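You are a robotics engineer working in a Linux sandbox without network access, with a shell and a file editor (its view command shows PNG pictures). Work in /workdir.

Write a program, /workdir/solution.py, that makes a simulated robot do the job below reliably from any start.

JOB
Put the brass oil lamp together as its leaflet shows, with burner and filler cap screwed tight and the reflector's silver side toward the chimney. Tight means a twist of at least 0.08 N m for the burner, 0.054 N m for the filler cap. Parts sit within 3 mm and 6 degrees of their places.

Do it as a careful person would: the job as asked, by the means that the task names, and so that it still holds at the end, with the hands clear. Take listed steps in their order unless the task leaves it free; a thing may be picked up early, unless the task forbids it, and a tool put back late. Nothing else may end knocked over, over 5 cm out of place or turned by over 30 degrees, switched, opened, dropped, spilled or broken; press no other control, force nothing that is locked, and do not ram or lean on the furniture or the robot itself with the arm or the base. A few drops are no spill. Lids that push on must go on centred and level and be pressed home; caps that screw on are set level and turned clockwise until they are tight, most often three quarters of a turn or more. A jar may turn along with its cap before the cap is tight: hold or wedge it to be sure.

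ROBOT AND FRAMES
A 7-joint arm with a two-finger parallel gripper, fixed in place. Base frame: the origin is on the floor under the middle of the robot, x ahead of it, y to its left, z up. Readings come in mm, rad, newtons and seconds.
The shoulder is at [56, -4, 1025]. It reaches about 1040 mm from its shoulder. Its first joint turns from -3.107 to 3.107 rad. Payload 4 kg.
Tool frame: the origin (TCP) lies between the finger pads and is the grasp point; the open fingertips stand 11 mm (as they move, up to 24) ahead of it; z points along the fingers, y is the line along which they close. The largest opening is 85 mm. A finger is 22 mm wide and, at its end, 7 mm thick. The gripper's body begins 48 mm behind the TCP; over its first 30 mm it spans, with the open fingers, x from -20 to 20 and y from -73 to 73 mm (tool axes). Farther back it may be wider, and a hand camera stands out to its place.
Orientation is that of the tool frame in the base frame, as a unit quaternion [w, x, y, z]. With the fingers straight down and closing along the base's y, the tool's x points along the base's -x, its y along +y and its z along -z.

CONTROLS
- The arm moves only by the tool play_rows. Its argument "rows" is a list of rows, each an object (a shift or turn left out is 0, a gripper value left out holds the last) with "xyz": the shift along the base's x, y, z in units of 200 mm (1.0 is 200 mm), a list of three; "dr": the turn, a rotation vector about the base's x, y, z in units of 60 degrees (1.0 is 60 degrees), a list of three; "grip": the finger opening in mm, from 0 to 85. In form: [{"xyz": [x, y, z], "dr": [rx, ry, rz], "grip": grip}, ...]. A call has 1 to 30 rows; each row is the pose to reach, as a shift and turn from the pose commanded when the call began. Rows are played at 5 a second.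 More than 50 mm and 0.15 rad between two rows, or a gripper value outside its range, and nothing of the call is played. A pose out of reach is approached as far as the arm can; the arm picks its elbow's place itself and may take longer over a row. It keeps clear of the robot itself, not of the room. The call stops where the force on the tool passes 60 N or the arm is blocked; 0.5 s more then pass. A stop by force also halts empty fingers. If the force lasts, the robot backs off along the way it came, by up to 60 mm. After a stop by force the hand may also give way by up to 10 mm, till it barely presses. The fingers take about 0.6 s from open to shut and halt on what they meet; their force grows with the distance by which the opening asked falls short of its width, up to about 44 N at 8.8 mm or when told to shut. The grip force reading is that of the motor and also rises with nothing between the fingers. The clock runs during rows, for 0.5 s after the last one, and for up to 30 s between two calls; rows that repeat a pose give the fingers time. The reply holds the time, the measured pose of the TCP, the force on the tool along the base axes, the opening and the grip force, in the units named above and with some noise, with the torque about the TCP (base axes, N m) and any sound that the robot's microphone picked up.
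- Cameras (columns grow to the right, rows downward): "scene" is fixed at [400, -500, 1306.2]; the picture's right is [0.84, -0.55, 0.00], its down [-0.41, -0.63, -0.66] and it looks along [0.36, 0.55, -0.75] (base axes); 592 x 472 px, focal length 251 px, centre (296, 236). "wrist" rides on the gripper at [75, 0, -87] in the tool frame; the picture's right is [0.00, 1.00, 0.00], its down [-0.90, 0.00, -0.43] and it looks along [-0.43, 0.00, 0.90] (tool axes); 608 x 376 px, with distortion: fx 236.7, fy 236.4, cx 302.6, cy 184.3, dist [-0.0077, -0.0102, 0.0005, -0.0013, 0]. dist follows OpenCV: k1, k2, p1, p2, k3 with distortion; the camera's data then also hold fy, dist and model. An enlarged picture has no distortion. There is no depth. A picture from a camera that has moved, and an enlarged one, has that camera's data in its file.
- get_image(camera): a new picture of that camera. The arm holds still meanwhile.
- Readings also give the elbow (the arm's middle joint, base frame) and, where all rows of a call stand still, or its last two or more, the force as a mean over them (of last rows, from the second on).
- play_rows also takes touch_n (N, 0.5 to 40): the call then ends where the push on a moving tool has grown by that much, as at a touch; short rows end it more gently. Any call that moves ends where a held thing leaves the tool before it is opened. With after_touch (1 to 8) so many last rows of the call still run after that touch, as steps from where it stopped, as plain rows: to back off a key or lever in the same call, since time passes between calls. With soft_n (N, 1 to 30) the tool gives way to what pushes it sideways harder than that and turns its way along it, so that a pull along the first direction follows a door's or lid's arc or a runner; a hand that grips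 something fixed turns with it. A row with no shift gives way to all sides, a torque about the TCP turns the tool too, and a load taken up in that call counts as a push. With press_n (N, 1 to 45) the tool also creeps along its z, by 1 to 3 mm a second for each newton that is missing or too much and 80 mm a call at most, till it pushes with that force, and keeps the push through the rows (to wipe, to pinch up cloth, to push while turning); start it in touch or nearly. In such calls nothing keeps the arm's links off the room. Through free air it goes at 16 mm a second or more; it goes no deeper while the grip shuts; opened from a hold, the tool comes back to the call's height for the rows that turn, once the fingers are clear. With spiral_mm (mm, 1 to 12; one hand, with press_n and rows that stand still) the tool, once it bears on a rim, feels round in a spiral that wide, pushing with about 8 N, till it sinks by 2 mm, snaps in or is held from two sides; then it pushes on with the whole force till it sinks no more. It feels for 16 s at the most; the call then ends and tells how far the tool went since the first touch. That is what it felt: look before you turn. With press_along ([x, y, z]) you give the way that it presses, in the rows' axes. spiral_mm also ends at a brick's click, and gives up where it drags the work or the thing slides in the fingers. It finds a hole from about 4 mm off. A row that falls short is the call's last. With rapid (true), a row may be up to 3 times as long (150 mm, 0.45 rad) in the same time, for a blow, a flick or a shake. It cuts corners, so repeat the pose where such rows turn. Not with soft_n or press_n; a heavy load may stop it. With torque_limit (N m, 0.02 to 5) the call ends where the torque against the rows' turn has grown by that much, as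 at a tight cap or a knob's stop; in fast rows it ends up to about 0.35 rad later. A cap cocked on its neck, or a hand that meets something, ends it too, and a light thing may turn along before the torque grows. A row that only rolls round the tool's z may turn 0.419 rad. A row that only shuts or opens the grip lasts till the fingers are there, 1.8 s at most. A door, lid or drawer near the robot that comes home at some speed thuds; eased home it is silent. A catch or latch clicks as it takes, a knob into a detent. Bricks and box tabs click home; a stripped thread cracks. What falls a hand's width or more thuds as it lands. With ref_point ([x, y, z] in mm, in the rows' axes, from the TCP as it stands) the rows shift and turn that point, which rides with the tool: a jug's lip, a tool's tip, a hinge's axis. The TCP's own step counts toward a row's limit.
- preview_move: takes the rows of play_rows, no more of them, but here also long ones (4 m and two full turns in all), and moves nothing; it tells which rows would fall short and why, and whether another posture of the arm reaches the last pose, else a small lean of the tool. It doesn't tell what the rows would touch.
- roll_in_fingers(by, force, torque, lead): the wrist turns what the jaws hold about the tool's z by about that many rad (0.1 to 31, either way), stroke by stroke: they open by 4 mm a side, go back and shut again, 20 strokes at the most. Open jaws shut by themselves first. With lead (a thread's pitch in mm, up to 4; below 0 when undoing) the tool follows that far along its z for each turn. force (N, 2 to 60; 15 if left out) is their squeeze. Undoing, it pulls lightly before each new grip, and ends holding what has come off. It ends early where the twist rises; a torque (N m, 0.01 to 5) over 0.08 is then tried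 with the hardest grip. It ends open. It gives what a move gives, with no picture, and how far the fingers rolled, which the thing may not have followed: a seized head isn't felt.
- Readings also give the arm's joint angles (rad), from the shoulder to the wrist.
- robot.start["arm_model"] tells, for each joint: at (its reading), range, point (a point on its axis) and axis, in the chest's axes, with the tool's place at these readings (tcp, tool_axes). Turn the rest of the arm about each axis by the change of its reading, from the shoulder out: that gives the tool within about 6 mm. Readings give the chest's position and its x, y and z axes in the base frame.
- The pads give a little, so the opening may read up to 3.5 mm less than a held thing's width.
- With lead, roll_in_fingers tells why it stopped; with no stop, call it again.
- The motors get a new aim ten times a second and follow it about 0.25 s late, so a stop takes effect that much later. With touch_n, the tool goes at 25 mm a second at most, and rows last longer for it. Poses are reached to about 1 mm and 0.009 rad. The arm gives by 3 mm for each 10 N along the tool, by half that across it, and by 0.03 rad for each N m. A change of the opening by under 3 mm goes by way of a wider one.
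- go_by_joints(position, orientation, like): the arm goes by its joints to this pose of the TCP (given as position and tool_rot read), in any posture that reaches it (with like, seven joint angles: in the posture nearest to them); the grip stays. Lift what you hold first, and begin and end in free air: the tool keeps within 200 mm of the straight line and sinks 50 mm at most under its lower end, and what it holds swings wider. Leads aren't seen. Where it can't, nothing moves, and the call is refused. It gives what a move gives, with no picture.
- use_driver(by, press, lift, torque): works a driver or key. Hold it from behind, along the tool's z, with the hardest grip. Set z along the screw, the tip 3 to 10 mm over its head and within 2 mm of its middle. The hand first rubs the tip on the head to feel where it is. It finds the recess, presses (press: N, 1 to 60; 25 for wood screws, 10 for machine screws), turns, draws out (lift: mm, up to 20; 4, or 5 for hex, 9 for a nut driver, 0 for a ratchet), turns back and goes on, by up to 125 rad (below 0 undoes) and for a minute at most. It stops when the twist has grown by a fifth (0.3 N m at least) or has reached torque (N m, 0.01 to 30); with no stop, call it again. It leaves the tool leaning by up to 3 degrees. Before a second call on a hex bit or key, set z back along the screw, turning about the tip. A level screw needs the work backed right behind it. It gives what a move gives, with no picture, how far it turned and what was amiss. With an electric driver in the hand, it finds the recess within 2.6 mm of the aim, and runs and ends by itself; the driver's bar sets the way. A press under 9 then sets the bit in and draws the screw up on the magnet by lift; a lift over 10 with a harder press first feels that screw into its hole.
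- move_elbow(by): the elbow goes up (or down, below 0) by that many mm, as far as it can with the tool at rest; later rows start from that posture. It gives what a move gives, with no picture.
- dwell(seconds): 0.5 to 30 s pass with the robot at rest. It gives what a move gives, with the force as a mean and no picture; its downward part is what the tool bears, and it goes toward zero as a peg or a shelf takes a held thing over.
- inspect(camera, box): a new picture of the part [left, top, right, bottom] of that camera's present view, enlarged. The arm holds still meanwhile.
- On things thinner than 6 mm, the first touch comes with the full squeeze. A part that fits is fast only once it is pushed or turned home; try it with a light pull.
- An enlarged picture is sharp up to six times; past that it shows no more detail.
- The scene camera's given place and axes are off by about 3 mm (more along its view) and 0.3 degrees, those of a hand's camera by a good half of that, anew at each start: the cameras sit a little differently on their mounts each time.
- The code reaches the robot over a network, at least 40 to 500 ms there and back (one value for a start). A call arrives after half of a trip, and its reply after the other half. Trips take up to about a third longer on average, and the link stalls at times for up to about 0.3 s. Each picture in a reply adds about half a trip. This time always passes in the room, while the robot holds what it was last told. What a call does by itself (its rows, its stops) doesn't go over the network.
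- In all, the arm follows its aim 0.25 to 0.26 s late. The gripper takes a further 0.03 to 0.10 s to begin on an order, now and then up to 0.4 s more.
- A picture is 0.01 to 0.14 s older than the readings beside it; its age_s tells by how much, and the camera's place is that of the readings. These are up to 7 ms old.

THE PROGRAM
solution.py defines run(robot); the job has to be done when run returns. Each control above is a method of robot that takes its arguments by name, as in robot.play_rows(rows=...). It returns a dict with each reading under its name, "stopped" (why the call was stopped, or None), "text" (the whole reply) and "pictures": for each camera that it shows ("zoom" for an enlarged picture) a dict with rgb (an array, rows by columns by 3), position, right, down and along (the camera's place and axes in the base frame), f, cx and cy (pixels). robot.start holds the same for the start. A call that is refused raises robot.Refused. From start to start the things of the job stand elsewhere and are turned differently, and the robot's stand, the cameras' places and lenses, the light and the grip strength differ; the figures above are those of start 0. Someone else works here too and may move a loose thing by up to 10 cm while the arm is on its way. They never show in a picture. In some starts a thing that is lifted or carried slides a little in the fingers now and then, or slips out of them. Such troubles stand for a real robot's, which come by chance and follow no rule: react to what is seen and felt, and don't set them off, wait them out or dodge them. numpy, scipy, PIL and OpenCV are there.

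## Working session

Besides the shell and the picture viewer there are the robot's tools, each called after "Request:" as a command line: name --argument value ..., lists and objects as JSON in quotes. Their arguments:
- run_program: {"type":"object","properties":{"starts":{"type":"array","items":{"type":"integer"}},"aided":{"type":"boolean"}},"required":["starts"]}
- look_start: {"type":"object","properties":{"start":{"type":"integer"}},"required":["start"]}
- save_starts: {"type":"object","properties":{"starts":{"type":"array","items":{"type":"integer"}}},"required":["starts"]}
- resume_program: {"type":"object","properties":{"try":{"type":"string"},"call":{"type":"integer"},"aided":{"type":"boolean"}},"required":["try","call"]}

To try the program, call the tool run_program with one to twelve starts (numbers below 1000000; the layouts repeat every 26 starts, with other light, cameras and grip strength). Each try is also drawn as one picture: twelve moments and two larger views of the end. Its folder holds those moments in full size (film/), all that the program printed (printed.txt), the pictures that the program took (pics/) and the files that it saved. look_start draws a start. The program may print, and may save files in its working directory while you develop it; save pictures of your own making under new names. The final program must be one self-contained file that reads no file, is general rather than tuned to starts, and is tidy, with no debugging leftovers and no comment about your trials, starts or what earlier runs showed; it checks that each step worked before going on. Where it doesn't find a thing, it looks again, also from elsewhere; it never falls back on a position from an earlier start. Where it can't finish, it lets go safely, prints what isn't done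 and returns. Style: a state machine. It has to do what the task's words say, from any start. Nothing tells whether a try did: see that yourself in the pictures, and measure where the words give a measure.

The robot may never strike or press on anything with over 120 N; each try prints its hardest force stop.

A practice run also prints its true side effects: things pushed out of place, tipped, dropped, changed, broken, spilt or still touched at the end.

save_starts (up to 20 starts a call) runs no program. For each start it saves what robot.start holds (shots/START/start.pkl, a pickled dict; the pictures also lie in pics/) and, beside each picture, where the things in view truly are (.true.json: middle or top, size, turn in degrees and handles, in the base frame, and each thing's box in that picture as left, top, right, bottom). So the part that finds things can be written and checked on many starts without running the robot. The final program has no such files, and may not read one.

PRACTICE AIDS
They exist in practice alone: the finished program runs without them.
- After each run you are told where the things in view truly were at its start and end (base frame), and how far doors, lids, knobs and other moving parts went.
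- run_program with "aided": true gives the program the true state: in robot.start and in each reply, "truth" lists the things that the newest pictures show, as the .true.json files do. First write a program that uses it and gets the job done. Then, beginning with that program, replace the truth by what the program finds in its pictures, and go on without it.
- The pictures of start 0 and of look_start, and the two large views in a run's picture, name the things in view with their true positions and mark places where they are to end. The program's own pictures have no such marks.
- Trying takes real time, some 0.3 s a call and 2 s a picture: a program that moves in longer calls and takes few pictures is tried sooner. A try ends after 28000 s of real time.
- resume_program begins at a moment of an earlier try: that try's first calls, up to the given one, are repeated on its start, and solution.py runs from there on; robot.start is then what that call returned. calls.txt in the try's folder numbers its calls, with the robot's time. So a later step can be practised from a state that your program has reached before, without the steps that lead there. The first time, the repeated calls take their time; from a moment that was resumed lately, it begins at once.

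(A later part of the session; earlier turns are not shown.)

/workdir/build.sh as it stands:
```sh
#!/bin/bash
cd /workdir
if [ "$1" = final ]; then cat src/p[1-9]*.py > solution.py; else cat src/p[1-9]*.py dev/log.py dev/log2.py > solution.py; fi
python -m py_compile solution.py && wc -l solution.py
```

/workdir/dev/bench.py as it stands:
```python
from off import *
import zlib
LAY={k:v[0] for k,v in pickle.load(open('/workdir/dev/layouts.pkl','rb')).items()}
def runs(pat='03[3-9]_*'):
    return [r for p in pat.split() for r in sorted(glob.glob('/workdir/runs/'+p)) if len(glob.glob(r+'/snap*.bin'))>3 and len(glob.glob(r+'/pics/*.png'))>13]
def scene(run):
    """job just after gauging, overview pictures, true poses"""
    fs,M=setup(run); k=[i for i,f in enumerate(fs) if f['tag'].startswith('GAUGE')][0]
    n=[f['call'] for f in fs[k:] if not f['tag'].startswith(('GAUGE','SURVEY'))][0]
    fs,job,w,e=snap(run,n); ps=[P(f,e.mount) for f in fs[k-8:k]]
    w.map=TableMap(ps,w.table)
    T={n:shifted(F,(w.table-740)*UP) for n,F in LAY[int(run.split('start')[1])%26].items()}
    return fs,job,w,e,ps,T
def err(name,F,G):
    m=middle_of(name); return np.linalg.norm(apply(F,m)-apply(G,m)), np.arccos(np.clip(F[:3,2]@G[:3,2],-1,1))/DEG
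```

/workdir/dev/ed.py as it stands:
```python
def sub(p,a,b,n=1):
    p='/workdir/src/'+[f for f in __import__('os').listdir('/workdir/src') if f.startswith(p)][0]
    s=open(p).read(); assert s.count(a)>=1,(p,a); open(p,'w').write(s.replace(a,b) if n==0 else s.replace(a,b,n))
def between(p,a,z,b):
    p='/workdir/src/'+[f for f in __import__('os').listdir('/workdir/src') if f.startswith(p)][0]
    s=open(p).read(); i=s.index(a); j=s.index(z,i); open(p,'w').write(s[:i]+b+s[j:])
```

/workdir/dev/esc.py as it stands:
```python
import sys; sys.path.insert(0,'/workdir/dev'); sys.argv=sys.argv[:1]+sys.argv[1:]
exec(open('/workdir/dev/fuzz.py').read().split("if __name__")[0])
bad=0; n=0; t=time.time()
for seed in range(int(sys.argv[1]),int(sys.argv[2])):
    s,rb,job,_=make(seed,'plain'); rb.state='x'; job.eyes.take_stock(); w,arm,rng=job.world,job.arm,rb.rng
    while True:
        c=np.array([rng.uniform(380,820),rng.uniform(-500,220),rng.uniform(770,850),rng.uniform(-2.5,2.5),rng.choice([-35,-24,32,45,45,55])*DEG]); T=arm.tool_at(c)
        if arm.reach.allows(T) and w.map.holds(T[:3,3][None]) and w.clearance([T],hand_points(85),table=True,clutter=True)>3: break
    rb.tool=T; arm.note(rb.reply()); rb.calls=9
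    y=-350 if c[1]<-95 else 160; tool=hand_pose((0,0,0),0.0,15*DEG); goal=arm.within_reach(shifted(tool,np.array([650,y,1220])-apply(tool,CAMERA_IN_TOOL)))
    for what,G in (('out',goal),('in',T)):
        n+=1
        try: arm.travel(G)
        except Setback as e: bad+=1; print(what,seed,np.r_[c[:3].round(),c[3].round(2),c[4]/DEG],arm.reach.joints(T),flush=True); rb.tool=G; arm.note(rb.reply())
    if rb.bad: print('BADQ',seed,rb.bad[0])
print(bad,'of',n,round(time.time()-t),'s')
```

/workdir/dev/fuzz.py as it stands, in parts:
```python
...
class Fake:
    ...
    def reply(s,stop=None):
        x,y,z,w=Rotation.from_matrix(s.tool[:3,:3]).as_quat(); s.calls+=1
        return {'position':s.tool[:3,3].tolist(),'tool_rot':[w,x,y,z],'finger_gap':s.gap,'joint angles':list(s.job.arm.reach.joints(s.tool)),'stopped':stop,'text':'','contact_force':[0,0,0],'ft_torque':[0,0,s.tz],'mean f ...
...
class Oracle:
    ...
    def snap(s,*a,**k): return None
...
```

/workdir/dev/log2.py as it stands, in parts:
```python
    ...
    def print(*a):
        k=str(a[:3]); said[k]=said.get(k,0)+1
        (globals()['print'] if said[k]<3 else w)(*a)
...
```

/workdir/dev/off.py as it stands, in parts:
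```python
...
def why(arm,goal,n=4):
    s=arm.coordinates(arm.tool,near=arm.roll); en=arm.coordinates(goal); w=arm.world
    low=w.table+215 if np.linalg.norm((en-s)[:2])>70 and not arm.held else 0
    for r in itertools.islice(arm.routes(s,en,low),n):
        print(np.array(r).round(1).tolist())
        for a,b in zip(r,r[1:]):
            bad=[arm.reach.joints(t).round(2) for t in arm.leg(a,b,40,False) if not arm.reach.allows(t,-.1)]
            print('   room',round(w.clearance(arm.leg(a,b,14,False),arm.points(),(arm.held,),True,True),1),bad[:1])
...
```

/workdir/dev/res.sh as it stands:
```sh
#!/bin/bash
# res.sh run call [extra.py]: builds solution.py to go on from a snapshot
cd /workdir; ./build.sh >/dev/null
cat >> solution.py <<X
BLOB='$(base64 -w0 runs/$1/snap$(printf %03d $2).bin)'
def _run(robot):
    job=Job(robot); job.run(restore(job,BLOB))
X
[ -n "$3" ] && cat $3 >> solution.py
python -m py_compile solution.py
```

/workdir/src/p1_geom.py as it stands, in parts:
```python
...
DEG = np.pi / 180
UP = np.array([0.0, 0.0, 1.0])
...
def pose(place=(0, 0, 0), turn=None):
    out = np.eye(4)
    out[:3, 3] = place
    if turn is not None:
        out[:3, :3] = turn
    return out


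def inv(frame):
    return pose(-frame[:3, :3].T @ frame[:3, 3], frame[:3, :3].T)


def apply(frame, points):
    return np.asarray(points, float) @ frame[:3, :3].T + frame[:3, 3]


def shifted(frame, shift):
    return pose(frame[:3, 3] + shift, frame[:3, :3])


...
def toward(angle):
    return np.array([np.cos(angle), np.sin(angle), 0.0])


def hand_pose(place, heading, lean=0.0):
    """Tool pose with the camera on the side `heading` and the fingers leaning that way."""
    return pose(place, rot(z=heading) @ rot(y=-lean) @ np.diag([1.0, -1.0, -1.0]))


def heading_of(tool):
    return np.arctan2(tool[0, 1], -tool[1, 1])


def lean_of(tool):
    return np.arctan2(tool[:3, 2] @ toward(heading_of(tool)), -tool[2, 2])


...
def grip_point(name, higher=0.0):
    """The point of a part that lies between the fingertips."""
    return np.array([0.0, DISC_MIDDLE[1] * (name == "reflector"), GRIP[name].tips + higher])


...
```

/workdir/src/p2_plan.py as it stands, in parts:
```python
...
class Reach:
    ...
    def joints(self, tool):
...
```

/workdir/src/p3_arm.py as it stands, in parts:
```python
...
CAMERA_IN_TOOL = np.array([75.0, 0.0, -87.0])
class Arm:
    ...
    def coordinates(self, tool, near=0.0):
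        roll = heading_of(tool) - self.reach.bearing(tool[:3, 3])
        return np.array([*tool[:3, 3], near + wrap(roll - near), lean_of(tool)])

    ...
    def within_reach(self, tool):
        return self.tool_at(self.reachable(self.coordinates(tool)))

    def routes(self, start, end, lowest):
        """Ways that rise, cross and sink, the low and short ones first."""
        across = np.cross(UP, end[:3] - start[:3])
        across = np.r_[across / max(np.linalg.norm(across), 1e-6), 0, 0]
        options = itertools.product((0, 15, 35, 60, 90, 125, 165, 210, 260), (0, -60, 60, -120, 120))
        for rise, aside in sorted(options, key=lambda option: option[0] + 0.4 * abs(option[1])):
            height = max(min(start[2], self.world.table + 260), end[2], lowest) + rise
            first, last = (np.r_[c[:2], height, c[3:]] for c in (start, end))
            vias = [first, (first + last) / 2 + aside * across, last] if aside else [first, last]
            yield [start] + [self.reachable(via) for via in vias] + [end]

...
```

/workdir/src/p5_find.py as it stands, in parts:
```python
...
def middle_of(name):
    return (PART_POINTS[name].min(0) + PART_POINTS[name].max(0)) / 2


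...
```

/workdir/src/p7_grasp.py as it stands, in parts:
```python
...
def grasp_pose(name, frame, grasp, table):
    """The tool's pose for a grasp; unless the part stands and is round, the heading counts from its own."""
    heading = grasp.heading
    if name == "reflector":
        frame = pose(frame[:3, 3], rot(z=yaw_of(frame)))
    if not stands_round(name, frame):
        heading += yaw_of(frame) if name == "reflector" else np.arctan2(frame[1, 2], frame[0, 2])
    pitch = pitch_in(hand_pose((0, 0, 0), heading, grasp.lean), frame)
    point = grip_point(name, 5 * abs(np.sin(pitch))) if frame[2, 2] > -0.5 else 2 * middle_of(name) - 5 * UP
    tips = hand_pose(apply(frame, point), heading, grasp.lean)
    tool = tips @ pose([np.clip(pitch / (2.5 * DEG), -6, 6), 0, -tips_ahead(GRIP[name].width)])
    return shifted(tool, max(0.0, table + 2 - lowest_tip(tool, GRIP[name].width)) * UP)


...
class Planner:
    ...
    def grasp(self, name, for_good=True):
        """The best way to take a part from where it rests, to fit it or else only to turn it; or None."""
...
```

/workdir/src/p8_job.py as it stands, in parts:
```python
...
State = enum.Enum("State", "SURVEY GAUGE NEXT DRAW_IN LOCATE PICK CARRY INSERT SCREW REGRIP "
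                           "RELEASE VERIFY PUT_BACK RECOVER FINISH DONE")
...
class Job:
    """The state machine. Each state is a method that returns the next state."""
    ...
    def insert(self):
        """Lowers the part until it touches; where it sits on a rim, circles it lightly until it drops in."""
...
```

```bash
cd /workdir/dev; cat > /tmp/w.py <<'E'
import sys; sys.path.insert(0,'/workdir/dev')
from bench import *
run='/workdir/runs/039_start52'
fs,job,w,e=snap(run,382); arm=job.arm
D=w.poses['dome']@inv(arm.in_hand); print(heading_of(D)/DEG,lean_of(D)/DEG)
T=pose([583.8,-448.9,810.9],D[:3,:3]); arm.tool=T; arm.reply=dict(arm.reply); arm.reply['joint angles']=list(arm.reach.joints(T)); arm.gap=arm.opening=85
print(arm.coordinates(T),arm.reach.joints(T))
tool=hand_pose((0,0,0),0.0,15*DEG); goal=arm.within_reach(shifted(tool,np.array([650,-350,1220])+45*toward(2.1*2)-apply(tool,CAMERA_IN_TOOL)))
why(arm,goal,2)
E
python /tmp/w.py
```

```text
-128.34992789098098 -34.77543379961247
[ 583.8  -448.9   810.9    -1.53   -0.61] [-0.96  1.34  0.    0.4  -0.58  1.59 -1.24]
[[583.8, -448.9, 810.9, -1.5, -0.6], [507.9, -383.8, 1116.6, -1.5, -0.6], [578.0, -389.2, 1116.6, 0.6, 0.3], [578.0, -389.2, 1116.6, 0.6, 0.3]]
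   room 42.9 []
   room 60.0 [array([-0.97,  0.93,  0.  ,  0.32, -0.6 ,  2.05, -1.42])]
   room 60.0 []
[[583.8, -448.9, 810.9, -1.5, -0.6], [492.7, -370.8, 1131.6, -1.5, -0.6], [578.0, -389.2, 1131.6, 0.6, 0.3], [578.0, -389.2, 1116.6, 0.6, 0.3]]
   room 42.3 []
   room 60.0 [array([-0.98,  0.85,  0.  ,  0.44, -0.59,  2.02, -1.39])]
   room 60.0 []
```

```bash
cd /workdir; cat > /tmp/e.py <<'E'
import sys; sys.path.insert(0,'dev')
from ed import *
sub('p3','''        """Ways that rise, cross and sink, the low and short ones first."""''','''        """Ways that rise, cross and sink, the low and short ones first; then the same with the hand upright on top."""''')
sub('p3','''        for rise, aside in sorted(options, key=lambda option: option[0] + 0.4 * abs(option[1])):
''','''        for leaning, (rise, aside) in itertools.product((1, 0), sorted(options, key=lambda option: option[0] + 0.4 * abs(option[1]))):
''')
sub('p3','first, last = (np.r_[c[:2], height, c[3:]] for c in (start, end))\n            vias = [first, (first','first, last = (np.r_[c[:2], height, c[3], leaning * c[4]] for c in (start, end))\n            vias = [first, (first')
E
python /tmp/e.py; sed -i 's/rng.choice(\[-35,-24,32,45,45,55\])/rng.choice([-45,-35,-35,-24,45,55])/; s/y=-350 if c\[1\]<-95 else 160;/y=(-350 if c[1]<-95 else 160)+rng.uniform(-45,45);/' dev/esc.py
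(timeout 500 python dev/esc.py 0 400 > /tmp/e1.txt & SRC=/workdir/keep/src_040pre timeout 500 python dev/esc.py 0 400 > /tmp/e2.txt; wait); grep -v BADQ /tmp/e1.txt | tail -20;  grep -c BADQ /tmp/e1.txt /tmp/e2.txt; tail -1 /tmp/e2.txt;  grep BADQ /tmp/e1.txt | head
```

```text
0 of 800 104 s
/tmp/e1.txt:5
/tmp/e2.txt:30
4 of 800 137 s
BADQ 155 ('x', 'cap', [-0.37, 1.07, 0.0, 0.0, 0.4, 1.51, 2.56])
BADQ 252 ('x', 'cap', [-0.49, 1.01, 0.0, 0.0, 0.39, 1.71, 2.48])
BADQ 328 ('x', 'cap', [-0.45, 0.99, 0.0, 0.0, -0.29, 1.67, -2.67])
BADQ 351 ('x', 'cap', [-0.45, 1.03, 0.0, 0.0, 0.35, 1.75, 2.45])
BADQ 384 ('x', 'cap', [-0.49, 1.01, 0.0, 0.0, 0.33, 1.77, 2.5])
```

```bash
cd /workdir; grep "^## STATE" runs/039_start55/log.txt | head -10; cat > /tmp/stop.py <<'E'
_next=Job.next
def _n(self):
    if FIRST in self.world.on_lamp: return State.FINISH
    return _next(self)
Job.next=_n
E
(echo "FIRST='cap'"; cat /tmp/stop.py) > /tmp/x.py; dev/res.sh 039_start55 49 /tmp/x.py; ls runs/039_start55/snap04*
```

```text
## STATE SURVEY cap @0
## STATE GAUGE cap @20
## STATE NEXT cap @33
## STATE LOCATE cap @33
## STATE PICK cap @38
## STATE CARRY cap @46
## STATE RECOVER cap @47
## STATE SURVEY cap @49
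## STATE NEXT cap @72
## STATE LOCATE cap @72
runs/039_start55/snap046.bin
runs/039_start55/snap047.bin
runs/039_start55/snap049.bin
```

Request:
resume_program --try "039_start55" --call 49

```text
start 55: the program ran to its end; ended at 808 s after 266 calls; force stops 0; side effects: none; picture: runs/040_start55/film.png
truly, at the start (base frame, mm): lamp base middle [708.0, -51.0, 777.0], turned -89.0 degrees; round wick middle [579.0, 90.0, 767.0], turned -101.0 degrees; flame dome middle [589.0, -12.0, 757.0], turned 73.0 degrees; round reflector middle [628.0, 81.0, 803.0], turned -101.0 degrees; glass chimney middle [666.0, -221.0, 822.0], turned -124.0 degrees; filler cap middle [666.0, -335.0, 747.0], turned 112.0 degrees; burner middle [731.0, 67.0, 762.0], turned -95.0 degrees; lamp parts block middle [574.0, 91.0, 751.0], turned -101.0 degrees
truly, at the end (base frame, mm): lamp base middle [708.0, -51.0, 777.0], turned -89.0 degrees; round wick middle [579.0, 90.0, 767.0], turned -101.0 degrees; flame dome middle [589.0, -12.0, 757.0], turned 73.0 degrees; round reflector middle [628.0, 81.0, 803.0], turned -101.0 degrees; glass chimney middle [666.0, -221.0, 822.0], turned -124.0 degrees; filler cap middle [695.0, -12.0, 803.0], turned -154.0 degrees; burner middle [731.0, 67.0, 762.0], turned -95.0 degrees; lamp parts block middle [574.0, 91.0, 751.0], turned -101.0 degrees; oil lamp leaflet middle [925.0, -47.0, 873.0], turned -84.0 degrees
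truly, parts that move: brown mailer left inner wall turns from 90 (shut) to 0 (open) degrees: -0 at the start, -0 to -0 on the way, -0 at the end; brown mailer left wall top turns from 90 (shut) to 0 (open) degrees: -0 at the start, -0 to -0 on the way, -0 at the end; brown mailer left outer wall turns from 90 (shut) to 0 (open) degrees: -0 at the start, -0 to -0 on the way, -0 at the end; brown mailer left back ear turns from 90 (shut) to 0 (open) degrees: 0 at the start, 0 to 0 on the way, 0 at the end; brown mailer left front ear turns from 90 (shut) to 0 (open) degrees: -0 at the start, -0 to -0 on the way, -0 at the end; brown mailer left lid wing turns from 90 (shut) to 0 (open) degrees: 0 at the start, 0 to 0 on the way, 0 at the end; brown mailer back wall turns from 90 (shut) to 0 (open) degrees: -0 at the start, -0 to -0 on the way, -0 at the end; brown mailer lid turns from 90 (shut) to 0 (open) degrees: -0 at the start, -0 to -0 on the way, -0 at the end
RECOVER cap the fingers shut to 0 mm on the cap
RECOVER cap the fingers shut to 0 mm on the cap
TROUBLE CARRY the seat of the cap can't be reached -> PUT_BACK
Not done: burner, wick, dome, reflector, chimney (the seat of the cap can't be reached).
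real 982 s, cpu 317 calls 266
```

```bash
cd /workdir; grep "^##" runs/040_start55/log.txt | grep -v "find \(base\|block\|refl\|burner\|wick\|chim\|dome\)" | cut -c1-150 | head -90
```

```text
## STATE SURVEY cap @2
## find cap True 0.91 [ 627.8 -362.9  740. ] yaw -0 tilt 0 
## cpu 40
## STATE NEXT cap @24
## STATE LOCATE cap @24
## check cap False 0.46 [ 627.8 -362.9  740. ] d [0. 0. 0.] yaw -0.0 tilt 0.0 
## grasp [330.   0.]
## STATE LOCATE cap @29
## check cap True 0.78 [ 627.1 -361.5  755.1] d [-0.2  0.   0. ] yaw -0.0 tilt 180.0 
## grasp [ 0. 45.]
## STATE PICK cap @33
## check cap True 0.73 [ 626.9 -361.2  755.1] d [-0.2  0.3  0. ] yaw -0.0 tilt 180.0 
## load None -0.09
## RECOVER cap the fingers shut to 0 mm on the cap
## STATE RECOVER cap @39
## STATE SURVEY cap @41
## find cap True 0.91 [ 639.4 -365.2  740. ] yaw -0 tilt 0 
## cpu 34
## STATE NEXT cap @61
## STATE LOCATE cap @61
## check cap False 0.28 [ 639.4 -365.2  740. ] d [0. 0. 0.] yaw -0.0 tilt 0.0 
## grasp [315.   0.]
## STATE LOCATE cap @66
## check cap True 0.78 [ 639.  -364.   755.1] d [-0.3  0.   0. ] yaw -0.0 tilt 180.0 
## grasp [ 0. 45.]
## STATE PICK cap @69
## check cap True 0.77 [ 639.1 -363.4  755.1] d [0.1 0.7 0. ] yaw -0.0 tilt 180.0 
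## load None -0.12
## RECOVER cap the fingers shut to 0 mm on the cap
## STATE RECOVER cap @74
## STATE SURVEY cap @76
## find cap True 0.88 [ 650.9 -366.1  740. ] yaw -0 tilt 0 
## cpu 35
## STATE NEXT cap @97
## STATE LOCATE cap @97
## check cap True 0.54 [ 649.2 -364.2  740. ] d [-1.6  1.8  0. ] yaw -0.0 tilt 0.0 
## grasp [315.   0.]
## STATE LOCATE cap @102
## check cap True 0.78 [ 650.8 -365.7  755.1] d [0.1 0.3 0. ] yaw -0.0 tilt 180.0 
## grasp [ 0. 45.]
## STATE PICK cap @106
## check cap True 0.76 [ 650.9 -365.5  755.1] d [0.1 0.2 0. ] yaw -0.0 tilt 180.0 
## load None -0.12
## RECOVER cap the fingers shut to 0 mm on the cap
## STATE RECOVER cap @112
## STATE SURVEY cap @114
## find cap True 0.83 [ 662.9 -368.5  740. ] yaw -0 tilt 0 
## cpu 45
## STATE NEXT cap @135
## STATE LOCATE cap @135
## check cap False 0.21 [ 662.9 -368.5  740. ] d [0. 0. 0.] yaw -0.0 tilt 0.0 
## grasp [300.   0.]
## STATE LOCATE cap @140
## check cap True 0.78 [ 662.3 -366.9  755.1] d [-0.4  0.1  0. ] yaw -0.0 tilt 180.0 
## grasp [ 0. 45.]
## STATE PICK cap @143
## check cap True 0.76 [ 662.4 -366.9  755.1] d [ 0.1 -0.   0. ] yaw -0.0 tilt 180.0 
## load None 0.14
## STATE CARRY cap @152
## TROUBLE CARRY the seat of the cap can't be reached -> PUT_BACK
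## STATE PUT_BACK cap @152
## STATE SURVEY cap @165
## find cap True 0.77 [ 540.8 -225.9  752.3] yaw 61 tilt 89 
## cpu 147
## STATE NEXT cap @186
## STATE LOCATE cap @186
## check cap True 0.71 [ 541.4 -225.8  752.4] d [0.5 0.2 0.1] yaw 63.8 tilt 90.8 
## grasp [180.  45.]
## STATE LOCATE cap @192
## check cap True 0.73 [ 547.6 -212.1  752.3] d [-0.2  0.7  0.1] yaw -116.0 tilt 89.7 
## grasp [180.  45.]
## STATE PICK cap @198
## check cap True 0.77 [ 547.3 -212.1  752. ] d [-0.3  0.1 -0.3] yaw -115.4 tilt 90.0 
## load None 0.08
## STATE CARRY cap @205
## check base True 0.66 [708.  -51.4 740. ] d [-0.   0.5  0. ] yaw -88.2 tilt 0.0 
## held cap 0.72 [0.75, 0.59] d [-0.  -0.4  0. ] tilt 0.0 
## STATE INSERT cap @212
## short 3.0
## STATE REGRIP cap @218
## check base True 0.74 [707.5 -51.3 740. ] d [-0.6  0.4  0. ] yaw -88.7 tilt 0.0 
## STATE SCREW cap @226
## turned 4.8 False Tz 0.02
## STATE REGRIP cap @229
## check base True 0.72 [707.2 -51.  740. ] d [-0.3  0.3  0. ] yaw -88.3 tilt 0.0 
## STATE SCREW cap @237
## turned 9.6 False Tz -0.01
## STATE REGRIP cap @240
## check base True 0.75 [707.1 -50.6 740. ] d [-0.   0.4  0. ] yaw -88.5 tilt 0.0 
## STATE SCREW cap @249
```

View /workdir/runs/040_start55/film.png

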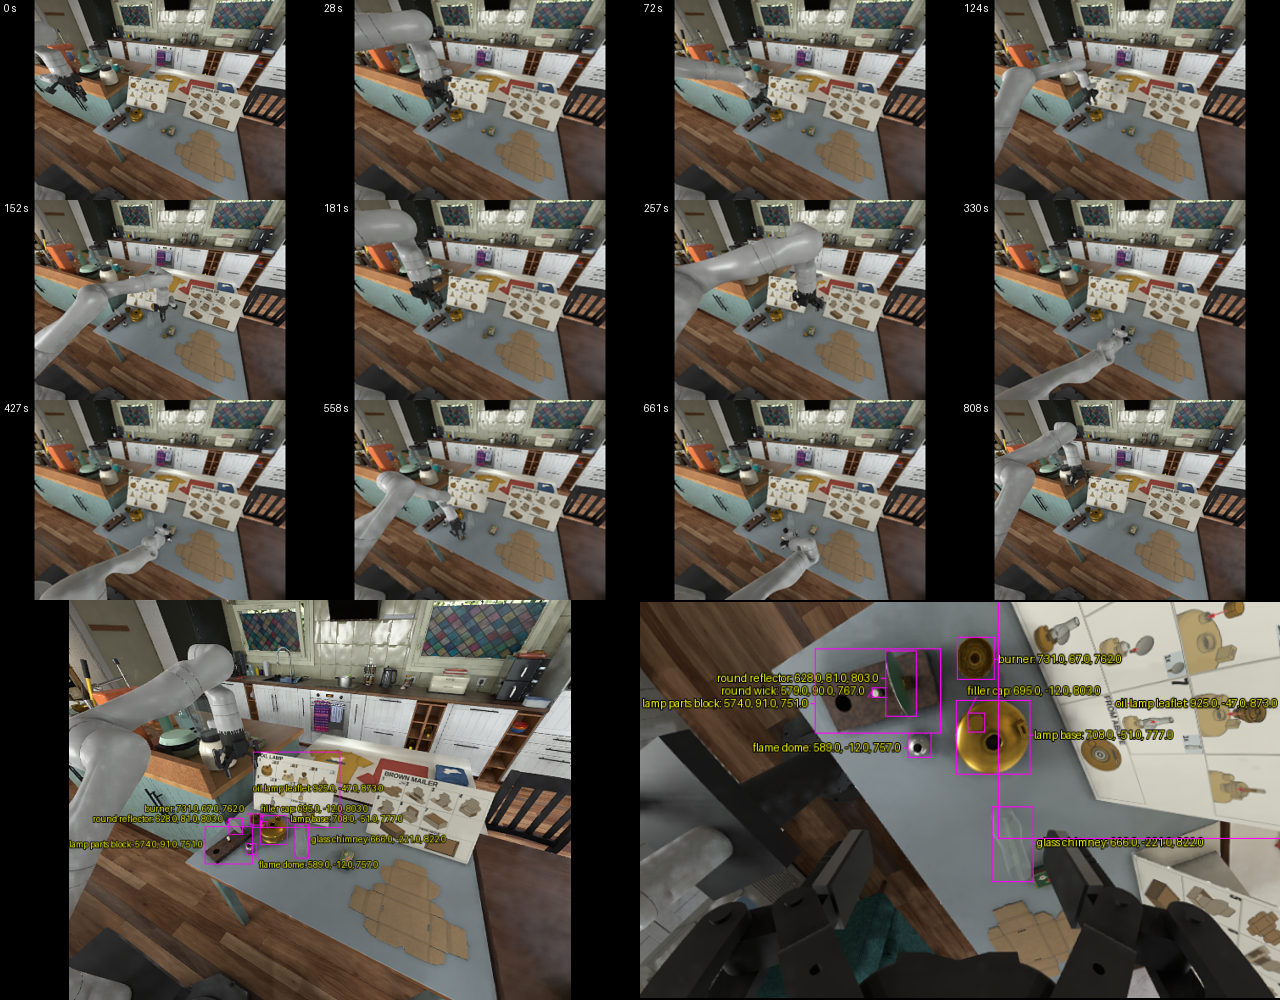

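```bash
cd /workdir; cat > /tmp/e.py <<'E'
import sys; sys.path.insert(0,'dev')
from ed import *
sub('p7','''    point = grip_point(name, 5 * abs(np.sin(pitch))) if frame[2, 2] > -0.5 else 2 * middle_of(name) - 5 * UP
''','''    point = grip_point(name, 5 * abs(np.sin(pitch)))
    if frame[2, 2] < -0.5:
        point, pitch = 2 * middle_of(name) - (16 if name == "dome" else 5) * UP, grasp.lean
''')
E
python /tmp/e.py; (echo "FIRST='dome'"; cat /tmp/stop.py) > /tmp/x.py; dev/res.sh 039_start52 336 /tmp/x.py
```

```text
(no output)
```

Request:
resume_program --try "039_start52" --call 336

```text
start 52: the program ran to its end; ended at 1190 s after 135 calls; force stops 0; side effects: none; picture: runs/041_start52/film.png
truly, at the start (base frame, mm): lamp base middle [659.0, -172.0, 777.0], turned -73.0 degrees; round wick middle [630.0, 27.0, 767.0], turned -94.0 degrees; flame dome middle [583.0, -472.0, 757.0], turned 56.0 degrees; round reflector middle [680.0, 23.0, 803.0], turned -94.0 degrees; glass chimney middle [641.0, -304.0, 822.0], turned -102.0 degrees; filler cap middle [661.0, -369.0, 747.0], turned -9.0 degrees; burner middle [565.0, 31.0, 775.0], turned -94.0 degrees
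truly, at the end (base frame, mm): lamp base middle [660.0, -172.0, 777.0], turned -75.0 degrees; round wick middle [659.0, -172.0, 832.0], turned 87.0 degrees; flame dome middle [660.0, -173.0, 844.0], turned -33.0 degrees; round reflector middle [680.0, 23.0, 803.0], turned -94.0 degrees; glass chimney middle [641.0, -304.0, 822.0], turned -102.0 degrees; filler cap middle [637.0, -136.0, 803.0], turned 152.0 degrees; burner middle [660.0, -172.0, 820.0], turned -158.0 degrees; lamp parts block middle [625.0, 27.0, 751.0], turned -94.0 degrees; oil lamp leaflet middle [939.0, -235.0, 873.0], turned -93.0 degrees
truly, parts that move: brown mailer left inner wall turns from 90 (shut) to 0 (open) degrees: -0 at the start, -0 to -0 on the way, -0 at the end; brown mailer left wall top turns from 90 (shut) to 0 (open) degrees: -0 at the start, -0 to -0 on the way, -0 at the end; brown mailer left front ear turns from 90 (shut) to 0 (open) degrees: -0 at the start, -0 to -0 on the way, -0 at the end; brown mailer left outer wall turns from 90 (shut) to 0 (open) degrees: -0 at the start, -0 to -0 on the way, -0 at the end; brown mailer left back ear turns from 90 (shut) to 0 (open) degrees: 0 at the start, 0 to 0 on the way, 0 at the end; brown mailer left lid wing turns from 90 (shut) to 0 (open) degrees: 0 at the start, 0 to 0 on the way, 0 at the end; brown mailer front wall turns from 90 (shut) to 0 (open) degrees: 0 at the start, 0 to 0 on the way, 0 at the end
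TROUBLE CARRY the seat of the dome can't be reached -> PUT_BACK
TROUBLE CARRY the seat of the dome can't be reached -> PUT_BACK
Not done: reflector, chimney (the seat of the dome can't be reached).
real 565 s, cpu 190 calls 135
```

```bash
cd /workdir; grep "^##" runs/041_start52/log.txt | grep -v "find \(base\|block\|refl\|burner\|wick\|chim\|cap\)" | cut -c1-130 | head -60; cp -r src keep/src_042; ./build.sh
```

```text
## STATE SURVEY dome @2
## find dome True 0.53 [ 554.6 -435.9  774. ] yaw -0 tilt 180 
## cpu 64
## STATE NEXT dome @22
## STATE LOCATE dome @22
## check dome True 0.68 [ 555.2 -435.1  774. ] d [0.6 0.8 0. ] yaw -0.0 tilt 180.0 
## grasp [285.  45.]
## STATE PICK dome @27
## check dome True 0.52 [ 555.2 -435.7  774. ] d [-0.  -0.6  0. ] yaw -0.0 tilt 180.0 
## load None 0.07
## STATE CARRY dome @34
## TROUBLE CARRY the seat of the dome can't be reached -> PUT_BACK
## STATE PUT_BACK dome @34
## STATE SURVEY dome @41
## find dome True 0.52 [ 581.7 -444.4  758.5] yaw 53 tilt 91 
## cpu 66
## STATE NEXT dome @62
## STATE LOCATE dome @62
## check dome True 0.70 [ 582.4 -443.6  758.5] d [ 0.7  0.8 -0. ] yaw 53.1 tilt 89.6 
## grasp [180.  16.]
## STATE PICK dome @68
## check dome True 0.74 [ 582.2 -443.5  758.8] d [-0.2  0.1  0.3] yaw 52.9 tilt 89.2 
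## load None -0.26
## STATE CARRY dome @75
## TROUBLE CARRY the seat of the dome can't be reached -> PUT_BACK
## STATE PUT_BACK dome @75
## STATE SURVEY dome @81
## find dome True 0.58 [ 585.6 -452.8  740. ] yaw -0 tilt 0 
## cpu 52
## STATE NEXT dome @104
## STATE LOCATE dome @104
## check dome True 0.69 [ 587.  -453.1  740. ] d [ 1.4 -0.3  0. ] yaw -0.0 tilt 0.0 
## grasp [315.   0.]
## STATE PICK dome @109
## check dome True 0.62 [ 586.8 -453.3  740. ] d [-0.1 -0.1  0. ] yaw -0.0 tilt 0.0 
## load None 0.13
## STATE CARRY dome @116
## check base True 0.75 [ 659.3 -172.2  740. ] d [0.  0.4 0. ] yaw -74.5 tilt 0.0 
## held dome 0.74 [0.73, 0.66] d [-0.1  0.1  0. ] tilt 0.0 
## STATE INSERT dome @122
## short 0.1
## STATE RELEASE dome @125
## STATE VERIFY dome @127
## check base True 0.77 [ 659.8 -171.4  740. ] d [0.5 1.  0. ] yaw -74.7 tilt 0.0 
## off_seat dome 0.88 [ 0.9 -0.2  0.4] tilt 0.0
## STATE FINISH dome @133
## Not done: reflector, chimney (the seat of the dome can't be reached).
## real 565 s, cpu 190 calls 135
1847 solution.py
```

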